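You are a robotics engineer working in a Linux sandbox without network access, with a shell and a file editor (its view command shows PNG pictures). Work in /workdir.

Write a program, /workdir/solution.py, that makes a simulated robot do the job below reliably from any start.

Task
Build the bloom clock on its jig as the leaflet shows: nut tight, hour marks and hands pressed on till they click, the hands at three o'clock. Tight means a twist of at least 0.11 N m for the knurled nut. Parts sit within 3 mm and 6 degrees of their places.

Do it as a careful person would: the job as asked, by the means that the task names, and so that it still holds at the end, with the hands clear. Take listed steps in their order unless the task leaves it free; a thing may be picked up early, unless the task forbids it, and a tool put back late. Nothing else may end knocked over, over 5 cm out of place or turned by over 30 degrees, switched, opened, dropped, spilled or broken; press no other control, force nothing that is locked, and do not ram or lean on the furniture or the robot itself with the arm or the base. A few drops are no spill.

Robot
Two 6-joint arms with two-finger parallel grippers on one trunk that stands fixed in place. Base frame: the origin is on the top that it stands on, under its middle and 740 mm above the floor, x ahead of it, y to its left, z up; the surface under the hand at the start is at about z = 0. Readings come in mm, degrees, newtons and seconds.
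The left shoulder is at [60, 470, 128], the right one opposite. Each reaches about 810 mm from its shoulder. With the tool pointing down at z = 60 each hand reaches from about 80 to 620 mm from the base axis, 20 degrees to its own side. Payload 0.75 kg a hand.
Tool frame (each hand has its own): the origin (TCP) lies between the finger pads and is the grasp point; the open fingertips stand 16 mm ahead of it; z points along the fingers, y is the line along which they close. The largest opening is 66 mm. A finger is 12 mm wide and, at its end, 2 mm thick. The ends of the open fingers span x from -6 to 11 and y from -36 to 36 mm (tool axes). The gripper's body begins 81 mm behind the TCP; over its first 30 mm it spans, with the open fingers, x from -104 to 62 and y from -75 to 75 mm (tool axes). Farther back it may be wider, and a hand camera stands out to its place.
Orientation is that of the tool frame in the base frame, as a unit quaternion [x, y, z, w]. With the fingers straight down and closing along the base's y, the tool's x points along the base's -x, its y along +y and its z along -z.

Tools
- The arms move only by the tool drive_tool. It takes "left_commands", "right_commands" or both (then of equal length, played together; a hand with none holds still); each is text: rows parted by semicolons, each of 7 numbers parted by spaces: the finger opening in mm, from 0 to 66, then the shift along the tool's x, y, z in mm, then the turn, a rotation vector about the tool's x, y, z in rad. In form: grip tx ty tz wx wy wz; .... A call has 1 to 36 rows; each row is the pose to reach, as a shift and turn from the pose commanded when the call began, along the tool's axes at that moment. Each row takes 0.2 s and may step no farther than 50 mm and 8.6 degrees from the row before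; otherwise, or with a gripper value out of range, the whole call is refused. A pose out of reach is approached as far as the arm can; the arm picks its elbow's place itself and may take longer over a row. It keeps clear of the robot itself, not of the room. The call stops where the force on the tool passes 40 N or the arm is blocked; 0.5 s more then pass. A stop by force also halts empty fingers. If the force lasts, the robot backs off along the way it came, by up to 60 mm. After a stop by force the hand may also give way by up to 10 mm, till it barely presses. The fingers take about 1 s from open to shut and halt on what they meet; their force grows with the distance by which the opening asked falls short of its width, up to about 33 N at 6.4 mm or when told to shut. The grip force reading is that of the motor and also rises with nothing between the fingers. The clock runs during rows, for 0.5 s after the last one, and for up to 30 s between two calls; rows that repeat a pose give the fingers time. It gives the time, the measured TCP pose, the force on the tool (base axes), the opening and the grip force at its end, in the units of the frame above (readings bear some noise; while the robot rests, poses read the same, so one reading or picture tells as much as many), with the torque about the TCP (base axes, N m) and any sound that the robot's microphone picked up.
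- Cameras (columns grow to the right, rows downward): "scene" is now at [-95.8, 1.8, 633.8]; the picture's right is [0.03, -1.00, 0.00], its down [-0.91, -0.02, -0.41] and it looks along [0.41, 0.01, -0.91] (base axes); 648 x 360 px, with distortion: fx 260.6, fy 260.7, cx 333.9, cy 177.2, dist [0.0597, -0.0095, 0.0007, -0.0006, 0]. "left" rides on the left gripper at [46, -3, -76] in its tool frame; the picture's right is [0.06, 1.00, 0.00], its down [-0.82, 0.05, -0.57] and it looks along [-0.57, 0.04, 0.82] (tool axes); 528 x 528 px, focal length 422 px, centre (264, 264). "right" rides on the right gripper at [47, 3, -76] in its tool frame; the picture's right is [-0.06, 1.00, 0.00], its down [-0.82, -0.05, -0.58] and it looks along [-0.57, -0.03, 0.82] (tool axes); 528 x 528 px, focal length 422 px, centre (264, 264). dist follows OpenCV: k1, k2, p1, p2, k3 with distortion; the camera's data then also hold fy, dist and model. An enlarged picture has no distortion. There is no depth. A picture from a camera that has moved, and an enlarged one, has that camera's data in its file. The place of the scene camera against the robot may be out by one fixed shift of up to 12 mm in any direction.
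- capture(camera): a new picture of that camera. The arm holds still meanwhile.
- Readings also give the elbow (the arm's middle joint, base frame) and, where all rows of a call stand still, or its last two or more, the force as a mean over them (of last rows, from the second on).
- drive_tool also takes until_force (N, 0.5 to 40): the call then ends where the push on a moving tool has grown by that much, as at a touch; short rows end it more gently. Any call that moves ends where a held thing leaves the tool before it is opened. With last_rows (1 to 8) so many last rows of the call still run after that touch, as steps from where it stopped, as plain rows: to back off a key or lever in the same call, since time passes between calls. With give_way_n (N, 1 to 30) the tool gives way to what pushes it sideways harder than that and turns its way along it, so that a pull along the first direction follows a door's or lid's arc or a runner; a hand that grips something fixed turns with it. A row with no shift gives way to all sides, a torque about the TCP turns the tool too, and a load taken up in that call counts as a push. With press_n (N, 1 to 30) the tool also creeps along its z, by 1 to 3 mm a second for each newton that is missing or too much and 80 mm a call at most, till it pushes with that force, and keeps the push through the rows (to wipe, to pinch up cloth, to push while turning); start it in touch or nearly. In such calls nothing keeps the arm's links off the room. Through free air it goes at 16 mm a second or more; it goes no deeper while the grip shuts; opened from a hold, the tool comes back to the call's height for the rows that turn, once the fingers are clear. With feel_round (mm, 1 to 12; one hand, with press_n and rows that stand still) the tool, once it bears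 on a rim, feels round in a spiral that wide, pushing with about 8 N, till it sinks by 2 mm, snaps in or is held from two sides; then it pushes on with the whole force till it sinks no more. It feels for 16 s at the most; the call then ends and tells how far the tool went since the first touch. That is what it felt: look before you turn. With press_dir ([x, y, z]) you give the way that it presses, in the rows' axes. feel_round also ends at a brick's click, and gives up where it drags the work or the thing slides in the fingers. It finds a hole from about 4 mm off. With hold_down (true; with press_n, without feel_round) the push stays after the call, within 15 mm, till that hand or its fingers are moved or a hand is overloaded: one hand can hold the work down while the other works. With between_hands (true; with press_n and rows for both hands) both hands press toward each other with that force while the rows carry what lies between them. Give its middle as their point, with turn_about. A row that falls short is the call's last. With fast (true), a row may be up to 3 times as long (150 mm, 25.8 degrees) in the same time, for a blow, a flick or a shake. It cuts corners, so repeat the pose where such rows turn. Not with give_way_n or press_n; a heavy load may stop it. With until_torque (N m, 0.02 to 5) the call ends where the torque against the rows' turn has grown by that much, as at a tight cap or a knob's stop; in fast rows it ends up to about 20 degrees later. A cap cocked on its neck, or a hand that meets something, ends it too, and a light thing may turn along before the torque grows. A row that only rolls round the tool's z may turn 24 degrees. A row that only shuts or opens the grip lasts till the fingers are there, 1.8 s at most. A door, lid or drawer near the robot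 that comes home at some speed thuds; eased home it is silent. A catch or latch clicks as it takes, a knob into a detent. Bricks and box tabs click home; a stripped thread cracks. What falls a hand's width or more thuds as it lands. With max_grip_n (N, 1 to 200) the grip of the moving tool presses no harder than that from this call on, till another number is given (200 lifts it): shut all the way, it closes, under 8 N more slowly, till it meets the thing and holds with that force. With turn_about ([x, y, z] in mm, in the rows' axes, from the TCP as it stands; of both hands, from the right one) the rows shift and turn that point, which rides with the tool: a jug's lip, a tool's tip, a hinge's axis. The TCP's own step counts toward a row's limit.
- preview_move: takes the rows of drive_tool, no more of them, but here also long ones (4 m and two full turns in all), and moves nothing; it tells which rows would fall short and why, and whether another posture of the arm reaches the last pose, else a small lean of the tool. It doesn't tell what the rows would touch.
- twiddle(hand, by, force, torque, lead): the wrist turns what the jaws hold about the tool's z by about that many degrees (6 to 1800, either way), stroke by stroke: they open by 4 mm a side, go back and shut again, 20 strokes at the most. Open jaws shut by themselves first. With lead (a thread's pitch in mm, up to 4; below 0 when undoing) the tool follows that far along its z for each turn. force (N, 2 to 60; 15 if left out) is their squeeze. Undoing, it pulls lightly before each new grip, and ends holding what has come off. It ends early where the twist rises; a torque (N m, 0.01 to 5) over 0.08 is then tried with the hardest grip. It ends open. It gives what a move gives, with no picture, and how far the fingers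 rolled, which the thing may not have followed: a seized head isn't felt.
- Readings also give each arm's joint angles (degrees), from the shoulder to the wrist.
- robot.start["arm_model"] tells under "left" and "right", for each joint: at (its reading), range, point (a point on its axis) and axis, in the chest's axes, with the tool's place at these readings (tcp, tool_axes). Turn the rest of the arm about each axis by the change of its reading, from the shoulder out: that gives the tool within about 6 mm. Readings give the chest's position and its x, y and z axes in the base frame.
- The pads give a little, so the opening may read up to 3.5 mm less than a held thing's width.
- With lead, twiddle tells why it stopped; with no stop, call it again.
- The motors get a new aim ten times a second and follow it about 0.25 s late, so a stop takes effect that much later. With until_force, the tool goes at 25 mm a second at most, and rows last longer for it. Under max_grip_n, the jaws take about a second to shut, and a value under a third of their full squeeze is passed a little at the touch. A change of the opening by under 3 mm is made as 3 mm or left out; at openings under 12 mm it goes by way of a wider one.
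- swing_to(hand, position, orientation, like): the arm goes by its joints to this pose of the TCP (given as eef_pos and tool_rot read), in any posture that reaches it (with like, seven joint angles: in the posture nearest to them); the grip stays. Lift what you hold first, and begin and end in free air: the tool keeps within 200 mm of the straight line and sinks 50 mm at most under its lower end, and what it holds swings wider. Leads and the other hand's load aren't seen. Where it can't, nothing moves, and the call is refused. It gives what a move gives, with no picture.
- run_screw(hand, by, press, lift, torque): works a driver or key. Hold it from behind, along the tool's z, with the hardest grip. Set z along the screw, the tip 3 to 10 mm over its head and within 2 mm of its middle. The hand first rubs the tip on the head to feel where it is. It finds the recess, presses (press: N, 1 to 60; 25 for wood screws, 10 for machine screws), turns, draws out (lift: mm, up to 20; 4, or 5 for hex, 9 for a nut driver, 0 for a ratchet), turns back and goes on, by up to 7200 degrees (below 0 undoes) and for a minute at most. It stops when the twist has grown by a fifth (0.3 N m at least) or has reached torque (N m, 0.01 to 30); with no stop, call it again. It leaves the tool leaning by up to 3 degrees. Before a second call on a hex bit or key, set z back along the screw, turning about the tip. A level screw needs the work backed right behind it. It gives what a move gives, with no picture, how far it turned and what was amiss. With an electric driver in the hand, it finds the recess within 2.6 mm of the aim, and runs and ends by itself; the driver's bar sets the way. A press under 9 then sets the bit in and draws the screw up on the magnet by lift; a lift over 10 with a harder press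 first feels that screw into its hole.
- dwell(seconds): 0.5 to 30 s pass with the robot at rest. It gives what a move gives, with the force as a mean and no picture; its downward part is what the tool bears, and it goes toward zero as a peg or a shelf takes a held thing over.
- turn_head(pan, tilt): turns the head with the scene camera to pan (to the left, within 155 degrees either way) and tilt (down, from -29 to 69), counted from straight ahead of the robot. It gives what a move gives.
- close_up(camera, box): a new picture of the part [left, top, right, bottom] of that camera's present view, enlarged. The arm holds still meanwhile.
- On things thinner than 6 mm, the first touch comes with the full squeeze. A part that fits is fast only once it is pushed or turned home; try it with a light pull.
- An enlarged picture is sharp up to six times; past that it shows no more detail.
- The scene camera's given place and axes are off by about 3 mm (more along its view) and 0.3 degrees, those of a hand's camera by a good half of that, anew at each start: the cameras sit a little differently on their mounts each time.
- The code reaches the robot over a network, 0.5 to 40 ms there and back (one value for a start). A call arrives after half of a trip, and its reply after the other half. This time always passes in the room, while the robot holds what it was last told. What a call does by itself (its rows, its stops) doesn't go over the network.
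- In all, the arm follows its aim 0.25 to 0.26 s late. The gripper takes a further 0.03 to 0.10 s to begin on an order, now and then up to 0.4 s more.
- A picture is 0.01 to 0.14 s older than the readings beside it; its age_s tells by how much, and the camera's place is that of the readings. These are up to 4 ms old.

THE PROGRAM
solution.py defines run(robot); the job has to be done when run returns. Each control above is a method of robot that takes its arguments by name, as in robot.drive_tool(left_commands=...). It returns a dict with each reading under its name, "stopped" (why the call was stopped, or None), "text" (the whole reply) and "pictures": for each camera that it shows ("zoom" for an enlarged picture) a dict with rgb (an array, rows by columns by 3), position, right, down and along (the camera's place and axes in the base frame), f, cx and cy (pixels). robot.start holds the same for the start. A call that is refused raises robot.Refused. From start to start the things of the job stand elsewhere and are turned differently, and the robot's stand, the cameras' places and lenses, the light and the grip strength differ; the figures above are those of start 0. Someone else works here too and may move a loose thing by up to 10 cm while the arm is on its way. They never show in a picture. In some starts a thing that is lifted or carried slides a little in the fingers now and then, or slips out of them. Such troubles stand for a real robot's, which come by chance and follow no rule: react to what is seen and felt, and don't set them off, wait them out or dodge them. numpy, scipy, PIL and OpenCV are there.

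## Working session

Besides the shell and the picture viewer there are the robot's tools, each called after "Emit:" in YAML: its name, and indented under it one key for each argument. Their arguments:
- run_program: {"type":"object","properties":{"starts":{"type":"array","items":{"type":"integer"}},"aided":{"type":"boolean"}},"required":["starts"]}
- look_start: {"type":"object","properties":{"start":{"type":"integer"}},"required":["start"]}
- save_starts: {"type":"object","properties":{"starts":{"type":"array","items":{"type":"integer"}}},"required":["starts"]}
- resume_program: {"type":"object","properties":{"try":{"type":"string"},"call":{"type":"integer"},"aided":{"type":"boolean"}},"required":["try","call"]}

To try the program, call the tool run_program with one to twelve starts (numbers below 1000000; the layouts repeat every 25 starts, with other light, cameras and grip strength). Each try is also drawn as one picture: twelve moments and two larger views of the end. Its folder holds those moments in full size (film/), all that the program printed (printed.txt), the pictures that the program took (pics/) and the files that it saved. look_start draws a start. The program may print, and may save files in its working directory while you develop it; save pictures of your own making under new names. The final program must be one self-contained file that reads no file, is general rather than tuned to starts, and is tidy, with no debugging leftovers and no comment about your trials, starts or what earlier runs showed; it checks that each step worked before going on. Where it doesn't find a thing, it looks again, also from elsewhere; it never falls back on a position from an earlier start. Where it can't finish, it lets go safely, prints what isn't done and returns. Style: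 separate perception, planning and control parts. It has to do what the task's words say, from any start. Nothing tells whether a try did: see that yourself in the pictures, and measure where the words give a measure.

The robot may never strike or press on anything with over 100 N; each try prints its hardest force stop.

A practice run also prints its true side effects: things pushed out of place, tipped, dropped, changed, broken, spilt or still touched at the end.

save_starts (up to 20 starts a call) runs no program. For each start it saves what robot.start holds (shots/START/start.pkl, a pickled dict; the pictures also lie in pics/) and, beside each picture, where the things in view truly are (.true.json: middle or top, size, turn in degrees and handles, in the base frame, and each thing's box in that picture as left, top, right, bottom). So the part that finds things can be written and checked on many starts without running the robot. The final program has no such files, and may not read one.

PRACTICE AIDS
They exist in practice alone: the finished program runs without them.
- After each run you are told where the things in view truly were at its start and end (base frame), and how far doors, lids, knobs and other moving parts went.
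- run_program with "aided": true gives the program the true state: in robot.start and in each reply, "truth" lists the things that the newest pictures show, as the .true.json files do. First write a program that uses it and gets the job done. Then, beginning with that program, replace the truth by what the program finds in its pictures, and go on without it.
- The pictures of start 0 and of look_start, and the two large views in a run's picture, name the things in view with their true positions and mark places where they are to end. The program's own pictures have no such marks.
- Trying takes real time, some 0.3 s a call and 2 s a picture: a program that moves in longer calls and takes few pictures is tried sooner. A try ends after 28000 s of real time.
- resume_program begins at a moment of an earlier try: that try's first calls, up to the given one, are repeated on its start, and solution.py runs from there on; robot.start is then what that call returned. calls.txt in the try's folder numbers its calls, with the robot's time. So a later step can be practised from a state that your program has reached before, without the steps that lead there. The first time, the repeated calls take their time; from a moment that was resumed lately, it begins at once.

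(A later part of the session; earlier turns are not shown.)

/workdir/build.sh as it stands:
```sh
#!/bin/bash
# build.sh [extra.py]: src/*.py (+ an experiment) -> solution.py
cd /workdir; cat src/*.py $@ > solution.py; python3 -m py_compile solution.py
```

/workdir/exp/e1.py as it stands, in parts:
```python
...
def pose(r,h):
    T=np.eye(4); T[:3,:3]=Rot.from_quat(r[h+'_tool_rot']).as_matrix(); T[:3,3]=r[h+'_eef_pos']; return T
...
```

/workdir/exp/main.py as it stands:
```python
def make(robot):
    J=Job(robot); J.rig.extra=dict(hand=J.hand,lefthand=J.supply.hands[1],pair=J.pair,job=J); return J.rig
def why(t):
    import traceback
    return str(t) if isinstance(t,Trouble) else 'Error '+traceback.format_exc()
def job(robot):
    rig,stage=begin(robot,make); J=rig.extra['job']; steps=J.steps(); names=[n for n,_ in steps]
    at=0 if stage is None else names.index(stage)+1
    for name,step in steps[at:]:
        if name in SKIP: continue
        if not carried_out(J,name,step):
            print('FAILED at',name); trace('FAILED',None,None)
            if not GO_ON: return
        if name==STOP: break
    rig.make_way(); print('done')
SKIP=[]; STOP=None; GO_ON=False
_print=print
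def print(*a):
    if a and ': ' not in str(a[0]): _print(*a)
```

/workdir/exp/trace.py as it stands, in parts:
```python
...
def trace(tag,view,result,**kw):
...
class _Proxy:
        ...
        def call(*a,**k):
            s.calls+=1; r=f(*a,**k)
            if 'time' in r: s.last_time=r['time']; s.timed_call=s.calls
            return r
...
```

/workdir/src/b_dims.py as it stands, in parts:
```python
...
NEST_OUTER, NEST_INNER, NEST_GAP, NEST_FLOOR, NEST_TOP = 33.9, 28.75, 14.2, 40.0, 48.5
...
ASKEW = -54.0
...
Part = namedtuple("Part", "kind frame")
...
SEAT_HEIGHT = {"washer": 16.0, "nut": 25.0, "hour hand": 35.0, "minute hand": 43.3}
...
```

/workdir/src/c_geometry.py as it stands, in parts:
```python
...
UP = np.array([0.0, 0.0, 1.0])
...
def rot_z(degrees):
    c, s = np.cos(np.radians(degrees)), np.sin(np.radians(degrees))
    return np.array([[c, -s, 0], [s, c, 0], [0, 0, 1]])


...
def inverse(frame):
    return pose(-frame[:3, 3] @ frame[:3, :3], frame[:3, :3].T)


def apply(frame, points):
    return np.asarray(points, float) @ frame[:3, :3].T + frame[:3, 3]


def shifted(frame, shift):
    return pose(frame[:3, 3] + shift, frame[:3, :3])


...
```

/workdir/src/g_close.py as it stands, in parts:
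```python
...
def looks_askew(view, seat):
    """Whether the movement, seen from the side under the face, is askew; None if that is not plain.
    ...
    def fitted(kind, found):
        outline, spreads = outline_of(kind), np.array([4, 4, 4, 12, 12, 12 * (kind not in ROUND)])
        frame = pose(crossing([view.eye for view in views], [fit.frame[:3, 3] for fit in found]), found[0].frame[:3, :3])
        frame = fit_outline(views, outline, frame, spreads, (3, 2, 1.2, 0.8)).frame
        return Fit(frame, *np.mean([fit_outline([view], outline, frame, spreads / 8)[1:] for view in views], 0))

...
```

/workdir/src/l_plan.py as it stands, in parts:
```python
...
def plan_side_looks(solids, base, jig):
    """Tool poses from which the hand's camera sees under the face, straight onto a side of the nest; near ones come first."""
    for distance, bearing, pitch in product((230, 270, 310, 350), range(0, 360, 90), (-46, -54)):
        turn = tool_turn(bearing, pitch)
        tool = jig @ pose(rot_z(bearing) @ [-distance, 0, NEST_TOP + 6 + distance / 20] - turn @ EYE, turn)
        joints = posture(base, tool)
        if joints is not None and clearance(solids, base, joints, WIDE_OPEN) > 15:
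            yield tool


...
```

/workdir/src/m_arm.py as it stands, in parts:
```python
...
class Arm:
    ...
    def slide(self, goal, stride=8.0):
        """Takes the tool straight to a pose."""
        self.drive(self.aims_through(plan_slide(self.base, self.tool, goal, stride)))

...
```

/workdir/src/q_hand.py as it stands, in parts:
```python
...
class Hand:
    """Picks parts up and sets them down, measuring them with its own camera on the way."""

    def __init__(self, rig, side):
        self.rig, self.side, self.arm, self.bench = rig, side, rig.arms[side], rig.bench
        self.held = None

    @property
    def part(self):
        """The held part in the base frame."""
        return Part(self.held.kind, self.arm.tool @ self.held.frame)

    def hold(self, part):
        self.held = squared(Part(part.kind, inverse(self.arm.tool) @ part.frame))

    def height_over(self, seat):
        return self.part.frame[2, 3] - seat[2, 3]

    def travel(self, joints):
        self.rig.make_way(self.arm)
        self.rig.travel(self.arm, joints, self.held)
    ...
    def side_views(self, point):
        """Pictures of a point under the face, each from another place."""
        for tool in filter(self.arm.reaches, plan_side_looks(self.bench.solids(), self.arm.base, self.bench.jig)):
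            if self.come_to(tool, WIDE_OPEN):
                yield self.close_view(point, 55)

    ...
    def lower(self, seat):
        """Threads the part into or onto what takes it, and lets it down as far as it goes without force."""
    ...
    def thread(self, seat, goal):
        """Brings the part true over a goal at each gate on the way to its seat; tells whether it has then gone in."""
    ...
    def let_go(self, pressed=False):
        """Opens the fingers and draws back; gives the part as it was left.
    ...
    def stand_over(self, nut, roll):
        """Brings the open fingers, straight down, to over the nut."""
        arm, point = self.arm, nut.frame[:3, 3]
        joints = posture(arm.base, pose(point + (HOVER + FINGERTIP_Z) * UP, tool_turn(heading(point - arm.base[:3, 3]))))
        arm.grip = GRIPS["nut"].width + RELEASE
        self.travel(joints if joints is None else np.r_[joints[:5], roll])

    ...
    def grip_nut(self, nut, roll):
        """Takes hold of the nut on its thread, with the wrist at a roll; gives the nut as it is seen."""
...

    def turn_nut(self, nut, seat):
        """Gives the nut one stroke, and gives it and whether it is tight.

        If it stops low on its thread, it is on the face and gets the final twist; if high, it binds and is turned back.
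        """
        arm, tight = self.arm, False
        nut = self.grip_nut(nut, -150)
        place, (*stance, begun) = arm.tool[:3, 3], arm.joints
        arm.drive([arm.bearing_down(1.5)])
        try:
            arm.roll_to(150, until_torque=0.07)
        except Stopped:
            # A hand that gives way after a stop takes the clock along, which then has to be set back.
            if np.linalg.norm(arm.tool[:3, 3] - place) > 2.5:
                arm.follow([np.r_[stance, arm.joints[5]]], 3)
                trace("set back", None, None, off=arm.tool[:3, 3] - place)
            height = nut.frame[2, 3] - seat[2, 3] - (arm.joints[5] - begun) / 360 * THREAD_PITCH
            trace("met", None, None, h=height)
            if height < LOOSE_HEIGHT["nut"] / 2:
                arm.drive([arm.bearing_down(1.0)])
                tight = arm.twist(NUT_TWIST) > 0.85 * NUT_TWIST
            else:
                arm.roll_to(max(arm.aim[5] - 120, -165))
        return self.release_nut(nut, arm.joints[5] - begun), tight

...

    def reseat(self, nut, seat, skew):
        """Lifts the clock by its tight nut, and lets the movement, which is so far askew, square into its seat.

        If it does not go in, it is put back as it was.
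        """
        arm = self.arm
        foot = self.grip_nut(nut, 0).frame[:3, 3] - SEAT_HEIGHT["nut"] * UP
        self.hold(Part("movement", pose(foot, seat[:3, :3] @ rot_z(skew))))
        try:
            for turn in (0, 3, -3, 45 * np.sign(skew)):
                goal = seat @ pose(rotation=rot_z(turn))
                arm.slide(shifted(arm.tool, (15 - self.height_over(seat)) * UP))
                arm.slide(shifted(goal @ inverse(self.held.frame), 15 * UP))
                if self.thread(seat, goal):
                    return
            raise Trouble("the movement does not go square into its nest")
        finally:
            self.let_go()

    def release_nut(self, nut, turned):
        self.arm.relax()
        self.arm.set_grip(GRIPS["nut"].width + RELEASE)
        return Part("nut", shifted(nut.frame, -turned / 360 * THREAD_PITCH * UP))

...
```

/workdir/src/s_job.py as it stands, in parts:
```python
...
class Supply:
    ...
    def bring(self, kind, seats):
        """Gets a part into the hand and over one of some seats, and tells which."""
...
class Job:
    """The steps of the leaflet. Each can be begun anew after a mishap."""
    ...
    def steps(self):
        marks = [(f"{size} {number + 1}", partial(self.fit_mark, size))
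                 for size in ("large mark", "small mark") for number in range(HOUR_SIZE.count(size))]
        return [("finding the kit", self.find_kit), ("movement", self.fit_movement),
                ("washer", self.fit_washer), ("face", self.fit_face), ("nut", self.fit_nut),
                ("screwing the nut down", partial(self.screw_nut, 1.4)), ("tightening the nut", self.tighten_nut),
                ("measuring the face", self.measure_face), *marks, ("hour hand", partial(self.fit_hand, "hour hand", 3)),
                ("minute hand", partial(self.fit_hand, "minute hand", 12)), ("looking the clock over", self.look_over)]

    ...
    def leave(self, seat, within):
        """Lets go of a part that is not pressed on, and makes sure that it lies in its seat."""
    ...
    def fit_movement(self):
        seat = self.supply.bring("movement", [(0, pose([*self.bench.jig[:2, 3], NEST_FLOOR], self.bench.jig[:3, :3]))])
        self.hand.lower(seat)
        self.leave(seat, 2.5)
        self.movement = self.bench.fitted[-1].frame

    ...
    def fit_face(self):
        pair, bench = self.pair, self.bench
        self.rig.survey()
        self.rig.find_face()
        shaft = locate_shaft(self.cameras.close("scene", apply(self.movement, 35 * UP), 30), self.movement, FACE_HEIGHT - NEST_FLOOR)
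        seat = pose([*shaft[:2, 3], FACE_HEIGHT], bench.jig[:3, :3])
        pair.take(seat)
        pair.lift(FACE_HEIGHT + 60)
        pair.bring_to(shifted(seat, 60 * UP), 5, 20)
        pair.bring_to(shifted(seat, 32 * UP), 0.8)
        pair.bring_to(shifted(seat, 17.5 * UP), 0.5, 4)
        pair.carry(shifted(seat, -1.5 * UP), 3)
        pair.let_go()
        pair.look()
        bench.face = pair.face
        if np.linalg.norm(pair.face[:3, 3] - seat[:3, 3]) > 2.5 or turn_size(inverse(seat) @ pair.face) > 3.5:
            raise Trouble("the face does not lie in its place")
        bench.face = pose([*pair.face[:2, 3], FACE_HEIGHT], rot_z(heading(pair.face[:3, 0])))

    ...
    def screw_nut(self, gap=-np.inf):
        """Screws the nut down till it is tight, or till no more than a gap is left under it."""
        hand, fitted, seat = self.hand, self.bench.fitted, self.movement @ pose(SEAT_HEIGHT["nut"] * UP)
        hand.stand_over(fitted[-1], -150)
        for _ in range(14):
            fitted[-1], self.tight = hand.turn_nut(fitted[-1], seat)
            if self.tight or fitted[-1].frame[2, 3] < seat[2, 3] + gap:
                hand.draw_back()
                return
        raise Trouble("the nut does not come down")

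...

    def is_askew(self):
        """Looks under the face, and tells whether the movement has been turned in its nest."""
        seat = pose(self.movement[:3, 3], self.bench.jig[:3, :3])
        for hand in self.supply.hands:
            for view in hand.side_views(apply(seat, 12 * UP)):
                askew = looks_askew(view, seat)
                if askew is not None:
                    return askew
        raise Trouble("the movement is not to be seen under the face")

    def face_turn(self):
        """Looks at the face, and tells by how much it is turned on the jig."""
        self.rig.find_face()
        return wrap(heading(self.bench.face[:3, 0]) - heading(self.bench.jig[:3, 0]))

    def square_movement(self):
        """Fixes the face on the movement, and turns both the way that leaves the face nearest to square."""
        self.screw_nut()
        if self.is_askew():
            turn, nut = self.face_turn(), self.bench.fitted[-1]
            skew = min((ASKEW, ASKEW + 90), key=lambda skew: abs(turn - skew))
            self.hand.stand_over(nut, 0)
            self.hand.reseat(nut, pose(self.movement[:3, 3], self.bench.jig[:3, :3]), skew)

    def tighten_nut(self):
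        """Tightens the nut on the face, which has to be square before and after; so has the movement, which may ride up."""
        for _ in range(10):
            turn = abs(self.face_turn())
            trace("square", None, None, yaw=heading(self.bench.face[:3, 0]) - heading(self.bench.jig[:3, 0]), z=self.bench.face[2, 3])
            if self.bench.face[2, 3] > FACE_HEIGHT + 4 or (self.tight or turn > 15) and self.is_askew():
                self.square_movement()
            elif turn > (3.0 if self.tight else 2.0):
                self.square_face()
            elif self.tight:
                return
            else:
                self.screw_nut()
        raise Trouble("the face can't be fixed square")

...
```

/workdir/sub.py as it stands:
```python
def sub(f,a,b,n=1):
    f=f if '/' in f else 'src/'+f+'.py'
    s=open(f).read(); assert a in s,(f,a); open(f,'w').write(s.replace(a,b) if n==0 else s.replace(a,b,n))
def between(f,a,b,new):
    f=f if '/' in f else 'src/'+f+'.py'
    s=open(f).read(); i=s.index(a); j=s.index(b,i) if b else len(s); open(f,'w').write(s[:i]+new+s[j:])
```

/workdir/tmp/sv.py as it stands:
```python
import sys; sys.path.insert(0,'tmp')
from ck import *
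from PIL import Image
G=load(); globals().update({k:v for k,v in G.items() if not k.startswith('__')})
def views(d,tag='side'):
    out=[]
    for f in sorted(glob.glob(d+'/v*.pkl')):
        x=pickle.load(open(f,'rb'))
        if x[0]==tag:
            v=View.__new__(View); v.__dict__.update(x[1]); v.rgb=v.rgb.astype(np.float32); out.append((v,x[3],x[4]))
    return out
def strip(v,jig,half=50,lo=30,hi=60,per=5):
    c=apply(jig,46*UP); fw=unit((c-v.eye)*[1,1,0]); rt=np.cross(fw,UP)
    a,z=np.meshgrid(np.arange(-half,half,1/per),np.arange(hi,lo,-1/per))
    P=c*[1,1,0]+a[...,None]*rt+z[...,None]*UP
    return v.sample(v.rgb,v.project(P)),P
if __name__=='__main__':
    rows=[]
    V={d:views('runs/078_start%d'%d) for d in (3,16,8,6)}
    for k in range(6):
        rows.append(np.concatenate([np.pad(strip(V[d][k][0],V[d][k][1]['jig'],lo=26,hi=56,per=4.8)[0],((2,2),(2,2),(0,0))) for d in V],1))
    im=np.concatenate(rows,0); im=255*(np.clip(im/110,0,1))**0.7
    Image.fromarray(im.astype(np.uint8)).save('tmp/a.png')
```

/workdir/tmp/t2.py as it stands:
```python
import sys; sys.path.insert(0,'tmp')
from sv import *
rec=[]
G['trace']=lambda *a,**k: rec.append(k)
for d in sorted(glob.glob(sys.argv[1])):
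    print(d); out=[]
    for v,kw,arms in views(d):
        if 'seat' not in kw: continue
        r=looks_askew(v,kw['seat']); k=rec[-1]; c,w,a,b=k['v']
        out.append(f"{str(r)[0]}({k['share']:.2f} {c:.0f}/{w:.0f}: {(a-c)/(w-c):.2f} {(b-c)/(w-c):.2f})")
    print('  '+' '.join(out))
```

```bash
cd /workdir; python3 tmp/t2.py 'runs/079_*' 2>&1 | tail -80 | cut -c1-200
```

```text
runs/079_start0
  F(0.91 19/53: 2.24 1.95) F(0.91 15/44: 2.58 1.59) F(0.89 18/52: 1.24 1.05) F(0.88 18/52: 0.93 0.74) F(0.92 18/54: 0.65 0.65) F(0.89 18/54: 0.82 0.57) F(0.88 18/48: 2.96 1.32) F(0.87 17/47: 2.53 2.13
runs/079_start11
  N(0.86 162/145: 5.84 6.91) N(0.86 166/153: 8.08 9.50) T(0.84 21/53: 0.40 0.12) T(0.85 25/59: 0.38 0.12) N(0.85 187/173: 9.00 10.22) N(0.85 201/189: 10.48 11.91) T(0.88 26/60: 0.40 0.10) T(0.91 23/57
runs/079_start16
  F(0.91 20/53: 2.85 1.36) F(0.89 17/50: 1.38 0.89) F(0.93 19/55: 1.63 0.86) F(0.91 16/48: 1.03 0.68) F(0.93 20/58: 0.93 0.68) F(0.92 15/48: 0.88 0.66) F(0.93 20/60: 0.55 0.66) F(0.92 18/56: 0.56 0.61
runs/079_start2
  T(0.87 16/44: 0.19 0.09) T(0.89 18/48: 0.14 0.07) T(0.86 16/46: 0.12 0.06) T(0.90 19/52: 0.15 0.05) T(0.89 18/50: 0.10 0.03) T(0.90 18/50: 0.12 0.03) T(0.91 19/51: 0.12 0.04) T(0.80 15/45: 0.41 0.05
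runs/079_start6
  T(0.83 14/39: 0.06 0.13) T(0.89 16/45: 0.06 0.12) T(0.86 14/41: 0.06 0.11) T(0.87 13/40: 0.09 0.13) T(0.86 14/42: 0.08 0.12) T(0.88 17/47: 0.07 0.09) T(0.78 15/42: 0.21 0.04) T(0.82 16/43: 0.23 0.03
runs/079_start8
  T(0.89 16/46: 0.06 0.17) T(0.88 14/44: 0.08 0.14) T(0.90 14/43: 0.04 0.10) T(0.91 17/49: -0.00 0.08) T(0.90 16/48: 0.03 0.11) T(0.91 13/44: 0.03 0.10) T(0.86 16/45: 0.31 0.11) T(0.87 15/42: 0.33 0.0
```

```bash
cd /workdir; sed -n 1,60p src/k_bench.py; cat sub.py; grep -n "def squared" -A14 src/*.py
```

```text
# ======================================================================================
# Planning: what stands where, and how near an arm comes to it
# ======================================================================================

class Solid:
    """A convex obstacle: all that lies behind some planes and, given a radius, within that of its frame's z."""

    def __init__(self, frame, planes, radius=None, margin=0.0):
        self.back, self.planes, self.radius, self.margin = inverse(frame), np.array(planes, float), radius, margin

    @classmethod
    def box(cls, frame, low, high, margin=0.0):
        return cls(frame, np.c_[np.r_[-np.eye(3), np.eye(3)], np.r_[np.negative(low), high]], None, margin)

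    @classmethod
    def drum(cls, frame, radius, bottom, top, margin=0.0):
        return cls(frame, [[0, 0, -1, -bottom], [0, 0, 1, top]], radius, margin)

    def distance(self, points):
        local = apply(self.back, points)
        beyond = local @ self.planes[:, :3].T - self.planes[:, 3]
        if self.radius is not None:
            beyond = np.c_[beyond, np.hypot(local[:, 0], local[:, 1]) - self.radius]
        return np.sqrt((np.maximum(beyond, 0) ** 2).sum(1)) + np.minimum(beyond.max(1), 0) - self.margin


def part_solids(part, margin=0.0):
    solids = [Solid.drum(part.frame, max(radius for radius, _ in piece), piece[0][1], piece[-1][1], margin)
              for piece in PIECES[part.kind]]
    if part.kind == "movement":
        solids.append(Solid.box(part.frame, *CASE_BOX, margin))
    if part.kind in BLADE_LENGTH:
        solids.append(Solid.box(part.frame, (0, -5, 0), (BLADE_LENGTH[part.kind], 5, 1.5), margin))
    return solids


def box_skin(low, high, step):
    """Points on the surface of a box."""
    lines = [np.linspace(a, b, int((b - a) / step) + 2) for a, b in zip(low, high)]
    points = np.array(list(product(*lines)))
    return points[np.any((points == low) | (points == high), axis=1)]


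@lru_cache(maxsize=None)
def hand_balls(opening):
    """Balls (x, y, z, radius) that stand for a hand; the radii also allow for errors in its turn."""
    balls = [np.c_[skin, np.full(len(skin), 5.0)] for skin in (box_skin(*box, 15) for box in HAND_BOXES)]
    for height in (0, 3, 6, 10, 15, 21, 28, 36, 44, 52, 61, 70, 80, 92):
        least, most, inner, outer = (np.interp(height, FINGER[:, 0], column) for column in FINGER.T[1:])
        section = np.unique(box_skin((least, inner, 0), (most, outer, 0), 5 + height / 8), axis=0)
        for side in (-1, 1):
            balls.append(np.c_[section[:, 0], side * (section[:, 1] + opening / 2),
                               np.tile([FINGERTIP_Z - height, 0.05 * height], (len(section), 1))])
    return np.concatenate(balls)


def part_balls(part):
    """Balls that stand for a part that is carried."""
def sub(f,a,b,n=1):
    f=f if '/' in f else 'src/'+f+'.py'
    s=open(f).read(); assert a in s,(f,a); open(f,'w').write(s.replace(a,b) if n==0 else s.replace(a,b,n))
def between(f,a,b,new):
    f=f if '/' in f else 'src/'+f+'.py'
    s=open(f).read(); i=s.index(a); j=s.index(b,i) if b else len(s); open(f,'w').write(s[:i]+new+s[j:])
src/l_transfer.py:25:def squared(held):
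src/l_transfer.py-26-    """A round part in the tool frame, turned about its axis so that its y lies across the fingers."""
src/l_transfer.py-27-    if held.kind not in ROUND:
src/l_transfer.py-28-        return held
src/l_transfer.py-29-    return Part(held.kind, held.frame @ pose(rotation=rot_z(heading(held.frame[1]) - 90)))
src/l_transfer.py-30-
src/l_transfer.py-31-
src/l_transfer.py-32-def spins_of(frame):
src/l_transfer.py-33-    """The turns about a levelled frame's axis at which the fingers close about level."""
src/l_transfer.py-34-    return range(0, 360, 15) if abs(frame[2, 2]) > 0.8 else (0, 180)
src/l_transfer.py-35-
src/l_transfer.py-36-
src/l_transfer.py-37-def equivalents(kind, frame):
src/l_transfer.py-38-    """The frames in which a part would sit the same."""
src/l_transfer.py-39-    spins = spins_of(frame) if kind in ROUND else range(0, 360, 90 if kind == "movement" else 360)
```

```bash
cd /workdir; sed -n 75,135p src/k_bench.py
```

```text
        self.leaflet = self.jig = self.board = self.face = self.face_rest = None
        self.loose = []
        self.examined = []
        self.fitted = []

    def replace(self, old, new):
        """Puts a closer measure of a loose part, or nothing, in the place of an older one."""
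        self.loose = [part for part in self.loose if part is not old and (new is None or not same_part(part, new))]
        if new is not None:
            self.loose.append(new)
            self.examined.append(new)

    def note_face(self, face):
        """Where the face is seen on its stand, that tells the stand's place too."""
        self.face = face
        if abs(face[2, 3] - FACE_THICKNESS - FACE_REST_TOP) < 6:
            self.face_rest = pose(face[:3, 3] * [1, 1, 0])

    def is_examined(self, part):
        return any(part is other for other in self.examined)

    def lacks(self, kind):
        """Whether the clock still lacks a part of this kind, of whatever size."""
        return sum(family(part.kind) == family(kind) for part in self.fitted) < KIT[family(kind)]

    def is_fitted(self, part):
        return any(part.kind == other.kind and np.linalg.norm(middle_of(part) - middle_of(other)) < 6 for other in self.fitted)

    def on_board(self, point, inset=0.0):
        return self.board is not None and np.all(np.abs(apply(inverse(self.board), point)[:2]) < np.subtract(BOARD_HALF, inset))

    def on_face(self, point, inset=0.0):
        return self.face is not None and flat_distance(point, self.face[:3, 3]) < FACE_RADIUS - inset

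    def on_jig(self, point, inset=0.0):
        return self.jig is not None and flat_distance(point, self.jig[:3, 3]) < JIG_RADIUS - inset

    def on_nest(self, point, inset=0.0):
        return self.jig is not None and np.all(np.abs(apply(inverse(self.jig), point)[:2]) < NEST_OUTER - inset)

    def foot_under(self, view, pixel, rise):
        """The foot of a thing of which a pixel shows a point this high, on the first top that can bear it."""
        tops = [(NEST_FLOOR + CASE_TOP * bool(self.fitted), self.on_nest), (BOARD_TOP, self.on_board), (JIG_TOP, self.on_jig)]
        if self.face is not None:
            tops.insert(0, (self.face[2, 3], self.on_face))
        for height, bears in tops:
            if bears(view.on_plane(pixel, height + rise), 3):
                return view.on_plane(pixel, height + rise) - rise * UP
        return view.on_plane(pixel, rise) - rise * UP

    def may_lie_at(self, point):
        """Whether a loose part may lie here, in the open part of this work place."""
        return min(solid.distance(point[None] + 12 * UP)[0] + solid.margin for solid in self.room()) > 0

    def room(self):
        """The robot's own feet, the bounds of the work place and the leaflet."""
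        solids = [Solid.drum(pose(), 45, 0, 700, 10)]
        plate = np.r_[np.c_[circle(1, 0, 8), np.full(8, FOOT_HALF)], [[0, 0, 1, FOOT_TOP]]]
        for foot in (pose(base[:3, 3] * [1, 1, 0]) for base in self.bases):
            solids += [Solid(foot, plate, margin=2), Solid.drum(foot, COLUMN_RADIUS, 0, COLUMN_TOP, 5)]
        if self.jig is not None:
```

```bash
cd /workdir; cat > tmp/ed.py <<'EOF'
from sub import *
sub('k_bench','''    def replace(self, old, new):''','''    @property
    def nest(self):
        """The movement's seat."""
        return pose([*self.jig[:2, 3], NEST_FLOOR], self.jig[:3, :3])

    def replace(self, old, new):''')
sub('l_plan','product((230, 270, 310, 350), range(0, 360, 90), (-46, -54))','product((230, 270), range(0, 360, 90), (-46, -54))')
between('q_hand','    def reseat(self','    def release_nut','''    def reseat(self, nut, skew):
        """Lifts the clock by its tight nut and lets the movement, which is so far askew, square into the nest, or else back as it was.

        The nut's twist has left the movement in the nest's middle. Tells whether it has gone in either way.
        """
        arm, square = self.arm, self.bench.nest[:3, :3]
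        foot = self.grip_nut(nut, 0).frame[:3, 3] - SEAT_HEIGHT["nut"] * UP
        self.hold(Part("movement", pose(foot, square @ rot_z(skew))))
        seat = pose([*foot[:2], NEST_FLOOR], square)
        try:
            for turn in (0, 2.5, -2.5, 45 * np.sign(skew)):
                goal = seat @ pose(rotation=rot_z(turn))
                arm.slide(shifted(arm.tool, (15 - self.height_over(seat)) * UP))
                arm.slide(shifted(goal @ inverse(self.held.frame), 15 * UP))
                if self.thread(seat, goal):
                    return True
            return False
        finally:
            self.let_go()

''')
sub('q_hand','''        nut = self.grip_nut(nut, -150)
        place,''','''        nut = self.centred(self.grip_nut(nut, -150), seat)
        place,''')
sub('q_hand','''    def turn_nut(self, nut, seat):''','''    def centred(self, nut, seat):
        """If the gripped nut is off its axis, the clock stands on the nest's brackets, and is drawn back to where it can drop in."""
        shift = (seat - nut.frame)[:3, 3] * [1, 1, 0]
        if np.linalg.norm(shift) < 3.5:
            return nut
        self.arm.slide(shifted(self.arm.tool, shift))
        trace("centred", None, None, shift=shift)
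        return Part("nut", shifted(nut.frame, shift))

    def turn_nut(self, nut, seat):''')
sub('s_job','''[(0, pose([*self.bench.jig[:2, 3], NEST_FLOOR], self.bench.jig[:3, :3]))])''','''[(0, self.bench.nest)])''')
sub('s_job','''self.movement @ pose(SEAT_HEIGHT["nut"] * UP)
        hand.stand''','''shifted(self.bench.nest, SEAT_HEIGHT["nut"] * UP)
        hand.stand''')
between('s_job','    def is_askew','    def face_turn','''    def is_askew(self):
        """Looks under the face, and tells whether the movement is seen to have been turned in its nest."""
        nest = self.bench.nest
        answers = (looks_askew(view, nest) for hand in self.supply.hands for view in hand.side_views(apply(nest, 12 * UP)))
        return next((answer for answer in answers if answer is not None), False)

''')
between('s_job','    def square_movement','    def tighten_nut','''    def square_movement(self):
        """Fixes the face on the movement, and turns both the way that leaves the face nearest to square."""
        self.screw_nut()
        if self.is_askew():
            turn, nut = self.face_turn(), self.bench.fitted[-1]
            skew = min((ASKEW, ASKEW + 90), key=lambda skew: abs(turn - skew))
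            self.hand.stand_over(nut, 0)
            if not self.hand.reseat(nut, skew):
                self.screw_nut()

''')
EOF
PYTHONPATH=. python3 tmp/ed.py
cat > exp/side.py <<'EOF'
START=int([p for p in os.path.basename(os.getcwd()).split('_') if p.startswith('start')][0][5:]) if 'start' in os.getcwd() else 0
STAGE,FACE={8:(45,0),6:(41,41),2:(45,0),5:(45,45),13:(45,0),9:(45,0),14:(45,0),17:(45,0),20:(45,0),21:(45,0),1:(45,0),3:(45,0)}.get(START,(0,0))
def _fm(self):
    seat = self.supply.bring("movement", [(0, pose([*self.bench.jig[:2, 3], NEST_FLOOR], self.bench.jig[:3, :3]@rot_z(STAGE)))])
    self.hand.lower(seat)
    self.leave(seat, 2.5)
    self.movement = self.bench.fitted[-1].frame
Job.fit_movement=_fm
_ff=Job.fit_face
def _face(self):
    if FACE:
        import inspect,textwrap
        src=textwrap.dedent(inspect.getsource(_ff)).replace('FACE_HEIGHT], bench.jig[:3, :3])','FACE_HEIGHT], bench.jig[:3, :3]@rot_z(FACE))')
        L={}; exec(src,globals(),L); L['fit_face'](self)
    else: _ff(self)
Job.fit_face=_face
def truth(rig,tag):
    r=rig.link.call('capture',camera='right')
    _print(tag,[(t['name'][:12],t['yaw'],t['centre'],t['tilt']) for t in r.get('truth',[]) if any(w in t['name'] for w in('movement','painted'))])
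_rs=Hand.reseat
def _reseat(self,*a):
    truth(self.rig,'before'); trace('reseat',None,None,skew=a[1])
    try: return _rs(self,*a)
    finally: truth(self.rig,'after')
Hand.reseat=_reseat
STOP='tightening the nut'
TRIES=3
_job=job
def job(robot):
    _job(robot)
    J=_R[0].extra['job']
    J.hand.stand_over(J.bench.fitted[-1],0); truth(J.rig,'end')
EOF
./build.sh exp/trace.py exp/main.py exp/side.py
```

```text
(no output)
```

Emit:
run_program:
  starts: [8,6,2,5,13,9]
  aided: true

```text
start 8: the program ran to its end; ended at 812 s after 578 calls; force stops 0; side effects: none; picture: runs/080_start8/film.png
truly, at the start (base frame, mm): clock movement middle [143.0, -185.0, 25.0], turned -144.0 degrees; rubber washer middle [353.0, -357.0, 23.0], turned -90.0 degrees; painted clock face middle [267.0, 205.0, 48.0], turned -125.0 degrees; knurled nut middle [152.0, -262.0, 5.0], turned 68.0 degrees; large hour mark middle [377.0, -161.0, 7.0], turned 170.0 degrees; small hour mark middle [130.0, -91.0, 7.0], turned 121.0 degrees; small hour mark middle [215.0, -178.0, 7.0], turned -140.0 degrees; large hour mark middle [389.0, -247.0, 14.0], turned -90.0 degrees; small hour mark middle [284.0, -307.0, 6.0], turned 89.0 degrees; small hour mark middle [258.0, -231.0, 7.0], turned -6.0 degrees; large hour mark middle [389.0, -283.0, 14.0], turned -90.0 degrees; small hour mark middle [200.0, -119.0, 7.0], turned 111.0 degrees; small hour mark middle [353.0, -247.0, 14.0], turned -90.0 degrees; large hour mark middle [389.0, -319.0, 14.0], turned -90.0 degrees; small hour mark middle [240.0, -270.0, 7.0], turned -121.0 degrees; small hour mark middle [353.0, -319.0, 14.0], turned -90.0 degrees
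truly, at the end (base frame, mm): clock movement middle [308.0, -60.0, 65.0], turned 179.0 degrees; painted clock face middle [308.0, -60.0, 62.0], turned -91.0 degrees; knurled nut middle [308.0, -60.0, 69.0], turned 21.0 degrees; large hour mark middle [377.0, -161.0, 7.0], turned 170.0 degrees; small hour mark middle [130.0, -91.0, 7.0], turned 121.0 degrees; small hour mark middle [215.0, -178.0, 7.0], turned -140.0 degrees; large hour mark middle [389.0, -248.0, 14.0], turned -90.0 degrees; small hour mark middle [284.0, -307.0, 6.0], turned 89.0 degrees; small hour mark middle [258.0, -231.0, 7.0], turned -6.0 degrees; large hour mark middle [389.0, -284.0, 14.0], turned -90.0 degrees; small hour mark middle [200.0, -119.0, 7.0], turned 111.0 degrees; small hour mark middle [353.0, -248.0, 14.0], turned -90.0 degrees; large hour mark middle [389.0, -320.0, 14.0], turned -90.0 degrees; small hour mark middle [240.0, -270.0, 7.0], turned -121.0 degrees; hour hand middle [252.0, -392.0, 4.0], turned -105.0 degrees; minute hand middle [86.0, -315.0, 4.0], turned 51.0 degrees
before [('clock moveme', -144.0, [308.0, -60.0, 65.0], 0), ('painted cloc', -94.0, [308.0, -60.0, 62.0], 0)]
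after [('clock moveme', -180.0, [308.0, -60.0, 65.0], 0), ('painted cloc', -130.0, [307.0, -61.0, 62.0], 0)]
done
end [('clock moveme', 179.0, [308.0, -60.0, 65.0], 0), ('painted cloc', -91.0, [308.0, -60.0, 62.0], 0)]

start 6: the program ran to its end; ended at 906 s after 625 calls; force stops 0; side effects: none; picture: runs/080_start6/film.png
truly, at the start (base frame, mm): clock movement middle [183.0, -356.0, 25.0], turned -70.0 degrees; rubber washer middle [403.0, -407.0, 23.0], turned -90.0 degrees; painted clock face middle [403.0, 158.0, 48.0], turned -77.0 degrees; knurled nut middle [240.0, -239.0, 5.0], turned -91.0 degrees; large hour mark middle [503.0, -145.0, 7.0], turned 57.0 degrees; small hour mark middle [253.0, -192.0, 7.0], turned 171.0 degrees; small hour mark middle [309.0, -236.0, 7.0], turned -80.0 degrees; large hour mark middle [439.0, -297.0, 14.0], turned -90.0 degrees; small hour mark middle [335.0, -316.0, 6.0], turned 91.0 degrees; small hour mark middle [367.0, -369.0, 14.0], turned -90.0 degrees; large hour mark middle [512.0, -289.0, 7.0], turned -76.0 degrees; small hour mark middle [437.0, -260.0, 14.0], turned -164.0 degrees; large hour mark middle [544.0, -376.0, 7.0], turned 50.0 degrees; small hour mark middle [403.0, -333.0, 14.0], turned -90.0 degrees; small hour mark middle [403.0, -369.0, 14.0], turned -90.0 degrees; hour hand middle [291.0, -336.0, 4.0], turned -170.0 degrees
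truly, at the end (base frame, mm): clock movement middle [358.0, -110.0, 65.0], turned 179.0 degrees; painted clock face middle [358.0, -110.0, 62.0], turned -92.0 degrees; knurled nut middle [358.0, -110.0, 69.0], turned -156.0 degrees; large hour mark middle [503.0, -145.0, 7.0], turned 57.0 degrees; small hour mark middle [253.0, -192.0, 7.0], turned 171.0 degrees; large hour mark middle [439.0, -297.0, 14.0], turned -90.0 degrees; large hour mark middle [512.0, -289.0, 7.0], turned -76.0 degrees; large hour mark middle [544.0, -376.0, 7.0], turned 50.0 degrees; hour hand middle [291.0, -336.0, 4.0], turned -170.0 degrees; minute hand middle [232.0, -464.0, 4.0], turned -68.0 degrees; pin holder middle [403.0, -333.0, 13.0], turned -90.0 degrees; face rest middle [403.0, 158.0, 23.0], turned -77.0 degrees; oak frame strip middle [358.0, 361.0, 11.0], turned -1.0 degrees; leaflet middle [665.0, -74.0, 133.0], turned -85.0 degrees; oak frame strip middle [362.0, 413.0, 11.0], turned -179.0 degrees; oak frame strip middle [362.0, 309.0, 11.0], turned 180.0 degrees
before [('clock moveme', -145.0, [358.0, -110.0, 65.0], 0), ('painted cloc', -59.0, [358.0, -110.0, 62.0], 0)]
after [('clock moveme', -130.0, [358.0, -111.0, 65.0], 0), ('painted cloc', -44.0, [358.0, -111.0, 62.0], 0)]
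before [('clock moveme', -145.0, [358.0, -110.0, 65.0], 0), ('painted cloc', -59.0, [358.0, -110.0, 62.0], 0)]
after [('clock moveme', -179.0, [358.0, -110.0, 65.0], 0), ('painted cloc', -93.0, [358.0, -110.0, 62.0], 0)]
done
end [('clock moveme', 179.0, [358.0, -110.0, 65.0], 0), ('painted cloc', -92.0, [358.0, -110.0, 62.0], 0)]

start 2: the program ran to its end; ended at 813 s after 560 calls; force stops 0; side effects: none; picture: runs/080_start2/film.png
truly, at the start (base frame, mm): clock movement middle [414.0, 36.0, 25.0], turned -70.0 degrees; rubber washer middle [353.0, -357.0, 23.0], turned -90.0 degrees; painted clock face middle [304.0, 209.0, 48.0], turned -69.0 degrees; knurled nut middle [92.0, -225.0, 5.0], turned -154.0 degrees; large hour mark middle [405.0, -166.0, 7.0], turned 31.0 degrees; small hour mark middle [180.0, -190.0, 7.0], turned -84.0 degrees; small hour mark middle [317.0, -247.0, 14.0], turned -90.0 degrees; large hour mark middle [389.0, -247.0, 14.0], turned -90.0 degrees; small hour mark middle [153.0, -310.0, 7.0], turned 129.0 degrees; small hour mark middle [179.0, -375.0, 7.0], turned -74.0 degrees; large hour mark middle [389.0, -283.0, 14.0], turned -90.0 degrees; small hour mark middle [245.0, -208.0, 7.0], turned -110.0 degrees; small hour mark middle [268.0, -261.0, 7.0], turned -171.0 degrees; large hour mark middle [459.0, -382.0, 7.0], turned -31.0 degrees; small hour mark middle [353.0, -283.0, 14.0], turned -90.0 degrees; small hour mark middle [285.0, -294.0, 6.0], turned -92.0 degrees
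truly, at the end (base frame, mm): clock movement middle [308.0, -60.0, 65.0], turned -91.0 degrees; painted clock face middle [308.0, -60.0, 62.0], turned -90.0 degrees; knurled nut middle [308.0, -60.0, 69.0], turned 131.0 degrees; large hour mark middle [405.0, -166.0, 7.0], turned 31.0 degrees; small hour mark middle [180.0, -190.0, 7.0], turned -84.0 degrees; small hour mark middle [317.0, -247.0, 14.0], turned -90.0 degrees; large hour mark middle [389.0, -247.0, 14.0], turned -90.0 degrees; small hour mark middle [153.0, -310.0, 7.0], turned 129.0 degrees; small hour mark middle [179.0, -375.0, 7.0], turned -74.0 degrees; large hour mark middle [389.0, -283.0, 14.0], turned -90.0 degrees; small hour mark middle [245.0, -208.0, 7.0], turned -110.0 degrees; small hour mark middle [268.0, -261.0, 7.0], turned -171.0 degrees; large hour mark middle [459.0, -382.0, 7.0], turned -31.0 degrees; small hour mark middle [353.0, -283.0, 14.0], turned -90.0 degrees; small hour mark middle [285.0, -294.0, 6.0], turned -92.0 degrees; hour hand middle [173.0, -245.0, 4.0], turned 41.0 degrees
before [('clock moveme', -52.0, [308.0, -59.0, 65.0], 0), ('painted cloc', -98.0, [308.0, -59.0, 62.0], 0)]
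after [('clock moveme', -91.0, [308.0, -60.0, 65.0], 0), ('painted cloc', -136.0, [308.0, -60.0, 62.0], 0)]
done
end [('clock moveme', -91.0, [308.0, -60.0, 65.0], 0), ('painted cloc', -90.0, [308.0, -60.0, 62.0], 0)]

start 5: the program ran to its end; ended at 1141 s after 857 calls; force stops 0; side effects: none; picture: runs/080_start5/film.png
truly, at the start (base frame, mm): clock movement middle [207.0, -222.0, 25.0], turned 57.0 degrees; rubber washer middle [353.0, -357.0, 23.0], turned -90.0 degrees; painted clock face middle [336.0, 132.0, 48.0], turned -79.0 degrees; knurled nut middle [216.0, -328.0, 5.0], turned -103.0 degrees; large hour mark middle [390.0, -183.0, 8.0], turned 37.0 degrees; small hour mark middle [317.0, -211.0, 14.0], turned -90.0 degrees; small hour mark middle [240.0, -150.0, 7.0], turned 120.0 degrees; large hour mark middle [389.0, -247.0, 14.0], turned -90.0 degrees; small hour mark middle [167.0, -307.0, 7.0], turned 114.0 degrees; small hour mark middle [317.0, -319.0, 14.0], turned -90.0 degrees; large hour mark middle [440.0, -235.0, 7.0], turned -5.0 degrees; small hour mark middle [425.0, -80.0, 7.0], turned -168.0 degrees; small hour mark middle [162.0, -136.0, 7.0], turned 15.0 degrees; large hour mark middle [437.0, -327.0, 7.0], turned -46.0 degrees; small hour mark middle [353.0, -283.0, 14.0], turned -90.0 degrees; small hour mark middle [353.0, -319.0, 14.0], turned -90.0 degrees
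truly, at the end (base frame, mm): clock movement middle [308.0, -60.0, 65.0], turned 1.0 degrees; rubber washer middle [307.0, -60.0, 57.0], turned -89.0 degrees; painted clock face middle [308.0, -60.0, 62.0], turned -88.0 degrees; knurled nut middle [308.0, -60.0, 69.0], turned -145.0 degrees; large hour mark middle [390.0, -183.0, 8.0], turned 37.0 degrees; small hour mark middle [317.0, -211.0, 14.0], turned -90.0 degrees; small hour mark middle [240.0, -150.0, 7.0], turned 120.0 degrees; large hour mark middle [389.0, -247.0, 14.0], turned -90.0 degrees; small hour mark middle [167.0, -307.0, 7.0], turned 114.0 degrees; small hour mark middle [317.0, -319.0, 14.0], turned -90.0 degrees; large hour mark middle [440.0, -235.0, 7.0], turned -5.0 degrees; small hour mark middle [162.0, -136.0, 7.0], turned 15.0 degrees; large hour mark middle [437.0, -327.0, 7.0], turned -46.0 degrees; small hour mark middle [353.0, -319.0, 14.0], turned -90.0 degrees; hour hand middle [18.0, -290.0, 4.0], turned -149.0 degrees; minute hand middle [293.0, -467.0, 4.0], turned 100.0 degrees
before [('clock moveme', 42.0, [308.0, -58.0, 65.0], 0), ('painted cloc', -48.0, [308.0, -58.0, 62.0], 0)]
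after [('clock moveme', 50.0, [309.0, -57.0, 72.0], 5), ('painted cloc', -40.0, [309.0, -57.0, 69.0], 5)]
before [('clock moveme', 42.0, [308.0, -58.0, 65.0], 0), ('painted cloc', -47.0, [308.0, -58.0, 62.0], 0)]
after [('clock moveme', 49.0, [308.0, -59.0, 71.0], 5), ('painted cloc', -40.0, [308.0, -58.0, 68.0], 5)]
before [('clock moveme', 37.0, [308.0, -60.0, 65.0], 0), ('painted cloc', -52.0, [308.0, -59.0, 62.0], 0)]
after [('clock moveme', 1.0, [308.0, -60.0, 65.0], 0), ('painted cloc', -88.0, [308.0, -60.0, 62.0], 0)]
done
end [('clock moveme', 1.0, [308.0, -60.0, 65.0], 0), ('painted cloc', -88.0, [308.0, -60.0, 62.0], 0)]

start 13: the program ran to its end; ended at 780 s after 540 calls; force stops 0; side effects: none; picture: runs/080_start13/film.png
truly, at the start (base frame, mm): clock movement middle [135.0, -83.0, 25.0], turned -109.0 degrees; rubber washer middle [377.0, -395.0, 23.0], turned -101.0 degrees; painted clock face middle [371.0, 110.0, 48.0], turned -67.0 degrees; knurled nut middle [260.0, -186.0, 5.0], turned -86.0 degrees; small hour mark middle [370.0, -245.0, 14.0], turned -101.0 degrees; small hour mark middle [363.0, -280.0, 14.0], turned -101.0 degrees; large hour mark middle [518.0, -133.0, 7.0], turned 21.0 degrees; small hour mark middle [356.0, -315.0, 14.0], turned -101.0 degrees; small hour mark middle [349.0, -351.0, 14.0], turned -101.0 degrees; small hour mark middle [438.0, -223.0, 6.0], turned 164.0 degrees; large hour mark middle [420.0, -365.0, 14.0], turned -101.0 degrees; small hour mark middle [384.0, -358.0, 14.0], turned -101.0 degrees; hour hand middle [219.0, -278.0, 4.0], turned 101.0 degrees; minute hand middle [216.0, -466.0, 4.0], turned 155.0 degrees; oak frame strip middle [362.0, 463.0, 11.0],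 turned -179.0 degrees; oak frame strip middle [358.0, 515.0, 11.0], turned 0.0 degrees
truly, at the end (base frame, mm): clock movement middle [358.0, -60.0, 65.0], turned 179.0 degrees; painted clock face middle [358.0, -60.0, 62.0], turned -91.0 degrees; knurled nut middle [358.0, -60.0, 69.0], turned -149.0 degrees; large hour mark middle [532.0, -195.0, 7.0], turned -24.0 degrees; large hour mark middle [420.0, -365.0, 14.0], turned -101.0 degrees; hour hand middle [219.0, -278.0, 4.0], turned 101.0 degrees; minute hand middle [216.0, -466.0, 4.0], turned 155.0 degrees; face rest middle [371.0, 110.0, 23.0], turned -67.0 degrees; pin holder middle [392.0, -322.0, 13.0], turned -101.0 degrees; oak frame strip middle [362.0, 359.0, 11.0], turned 180.0 degrees; oak frame strip middle [358.0, 411.0, 11.0], turned -1.0 degrees; leaflet middle [669.0, -102.0, 133.0], turned -88.0 degrees; oak frame strip middle [362.0, 463.0, 11.0], turned -179.0 degrees; oak frame strip middle [358.0, 515.0, 11.0], turned 0.0 degrees; black mounting board middle [368.0, 690.0, 18.0], turned -90.0 degrees
before [('clock moveme', -144.0, [358.0, -60.0, 65.0], 0), ('painted cloc', -92.0, [358.0, -60.0, 62.0], 0)]
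after [('clock moveme', -180.0, [357.0, -61.0, 65.0], 0), ('painted cloc', -128.0, [357.0, -60.0, 62.0], 0)]
done
end [('clock moveme', 179.0, [358.0, -60.0, 65.0], 0), ('painted cloc', -91.0, [358.0, -60.0, 62.0], 0)]

start 9: the program ran to its end; ended at 788 s after 525 calls; force stops 0; side effects: none; picture: runs/080_start9/film.png
truly, at the start (base frame, mm): clock movement middle [134.0, -60.0, 25.0], turned 35.0 degrees; rubber washer middle [353.0, -357.0, 23.0], turned -90.0 degrees; painted clock face middle [315.0, 171.0, 48.0], turned -77.0 degrees; knurled nut middle [135.0, -235.0, 5.0], turned -95.0 degrees; large hour mark middle [258.0, -182.0, 7.0], turned -128.0 degrees; small hour mark middle [152.0, -139.0, 7.0], turned 19.0 degrees; large hour mark middle [515.0, -250.0, 7.0], turned 154.0 degrees; large hour mark middle [465.0, -245.0, 7.0], turned -47.0 degrees; small hour mark middle [432.0, -193.0, 7.0], turned 95.0 degrees; large hour mark middle [448.0, -317.0, 7.0], turned -161.0 degrees; hour hand middle [213.0, -356.0, 4.0], turned -68.0 degrees; minute hand middle [298.0, -427.0, 4.0], turned 151.0 degrees; oak frame strip middle [312.0, 463.0, 11.0], turned -179.0 degrees; oak frame strip middle [308.0, 515.0, 11.0], turned 0.0 degrees; oak frame strip middle [308.0, 411.0, 11.0], turned -1.0 degrees; pin holder middle [353.0, -283.0, 13.0], turned -90.0 degrees
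truly, at the end (base frame, mm): clock movement middle [308.0, -60.0, 65.0], turned -1.0 degrees; rubber washer middle [308.0, -60.0, 57.0], turned -86.0 degrees; painted clock face middle [308.0, -60.0, 62.0], turned -91.0 degrees; knurled nut middle [308.0, -60.0, 69.0], turned -161.0 degrees; large hour mark middle [258.0, -182.0, 7.0], turned -128.0 degrees; small hour mark middle [152.0, -139.0, 7.0], turned 19.0 degrees; large hour mark middle [515.0, -250.0, 7.0], turned 154.0 degrees; large hour mark middle [465.0, -245.0, 7.0], turned -47.0 degrees; large hour mark middle [448.0, -317.0, 7.0], turned -161.0 degrees; hour hand middle [213.0, -356.0, 4.0], turned -68.0 degrees; minute hand middle [298.0, -427.0, 4.0], turned 151.0 degrees; face rest middle [315.0, 171.0, 23.0], turned -77.0 degrees; pin holder middle [353.0, -283.0, 13.0], turned -90.0 degrees; leaflet middle [568.0, 26.0, 133.0], turned -86.0 degrees; oak frame strip middle [312.0, 359.0, 11.0], turned 180.0 degrees; oak frame strip middle [308.0, 411.0, 11.0], turned -1.0 degrees
before [('clock moveme', 35.0, [308.0, -60.0, 65.0], 0), ('painted cloc', -98.0, [308.0, -60.0, 62.0], 0)]
after [('clock moveme', -1.0, [308.0, -60.0, 65.0], 0), ('painted cloc', -134.0, [308.0, -60.0, 62.0], 0)]
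done
end [('clock moveme', -1.0, [308.0, -60.0, 65.0], 0), ('painted cloc', -91.0, [308.0, -60.0, 62.0], 0)]
```

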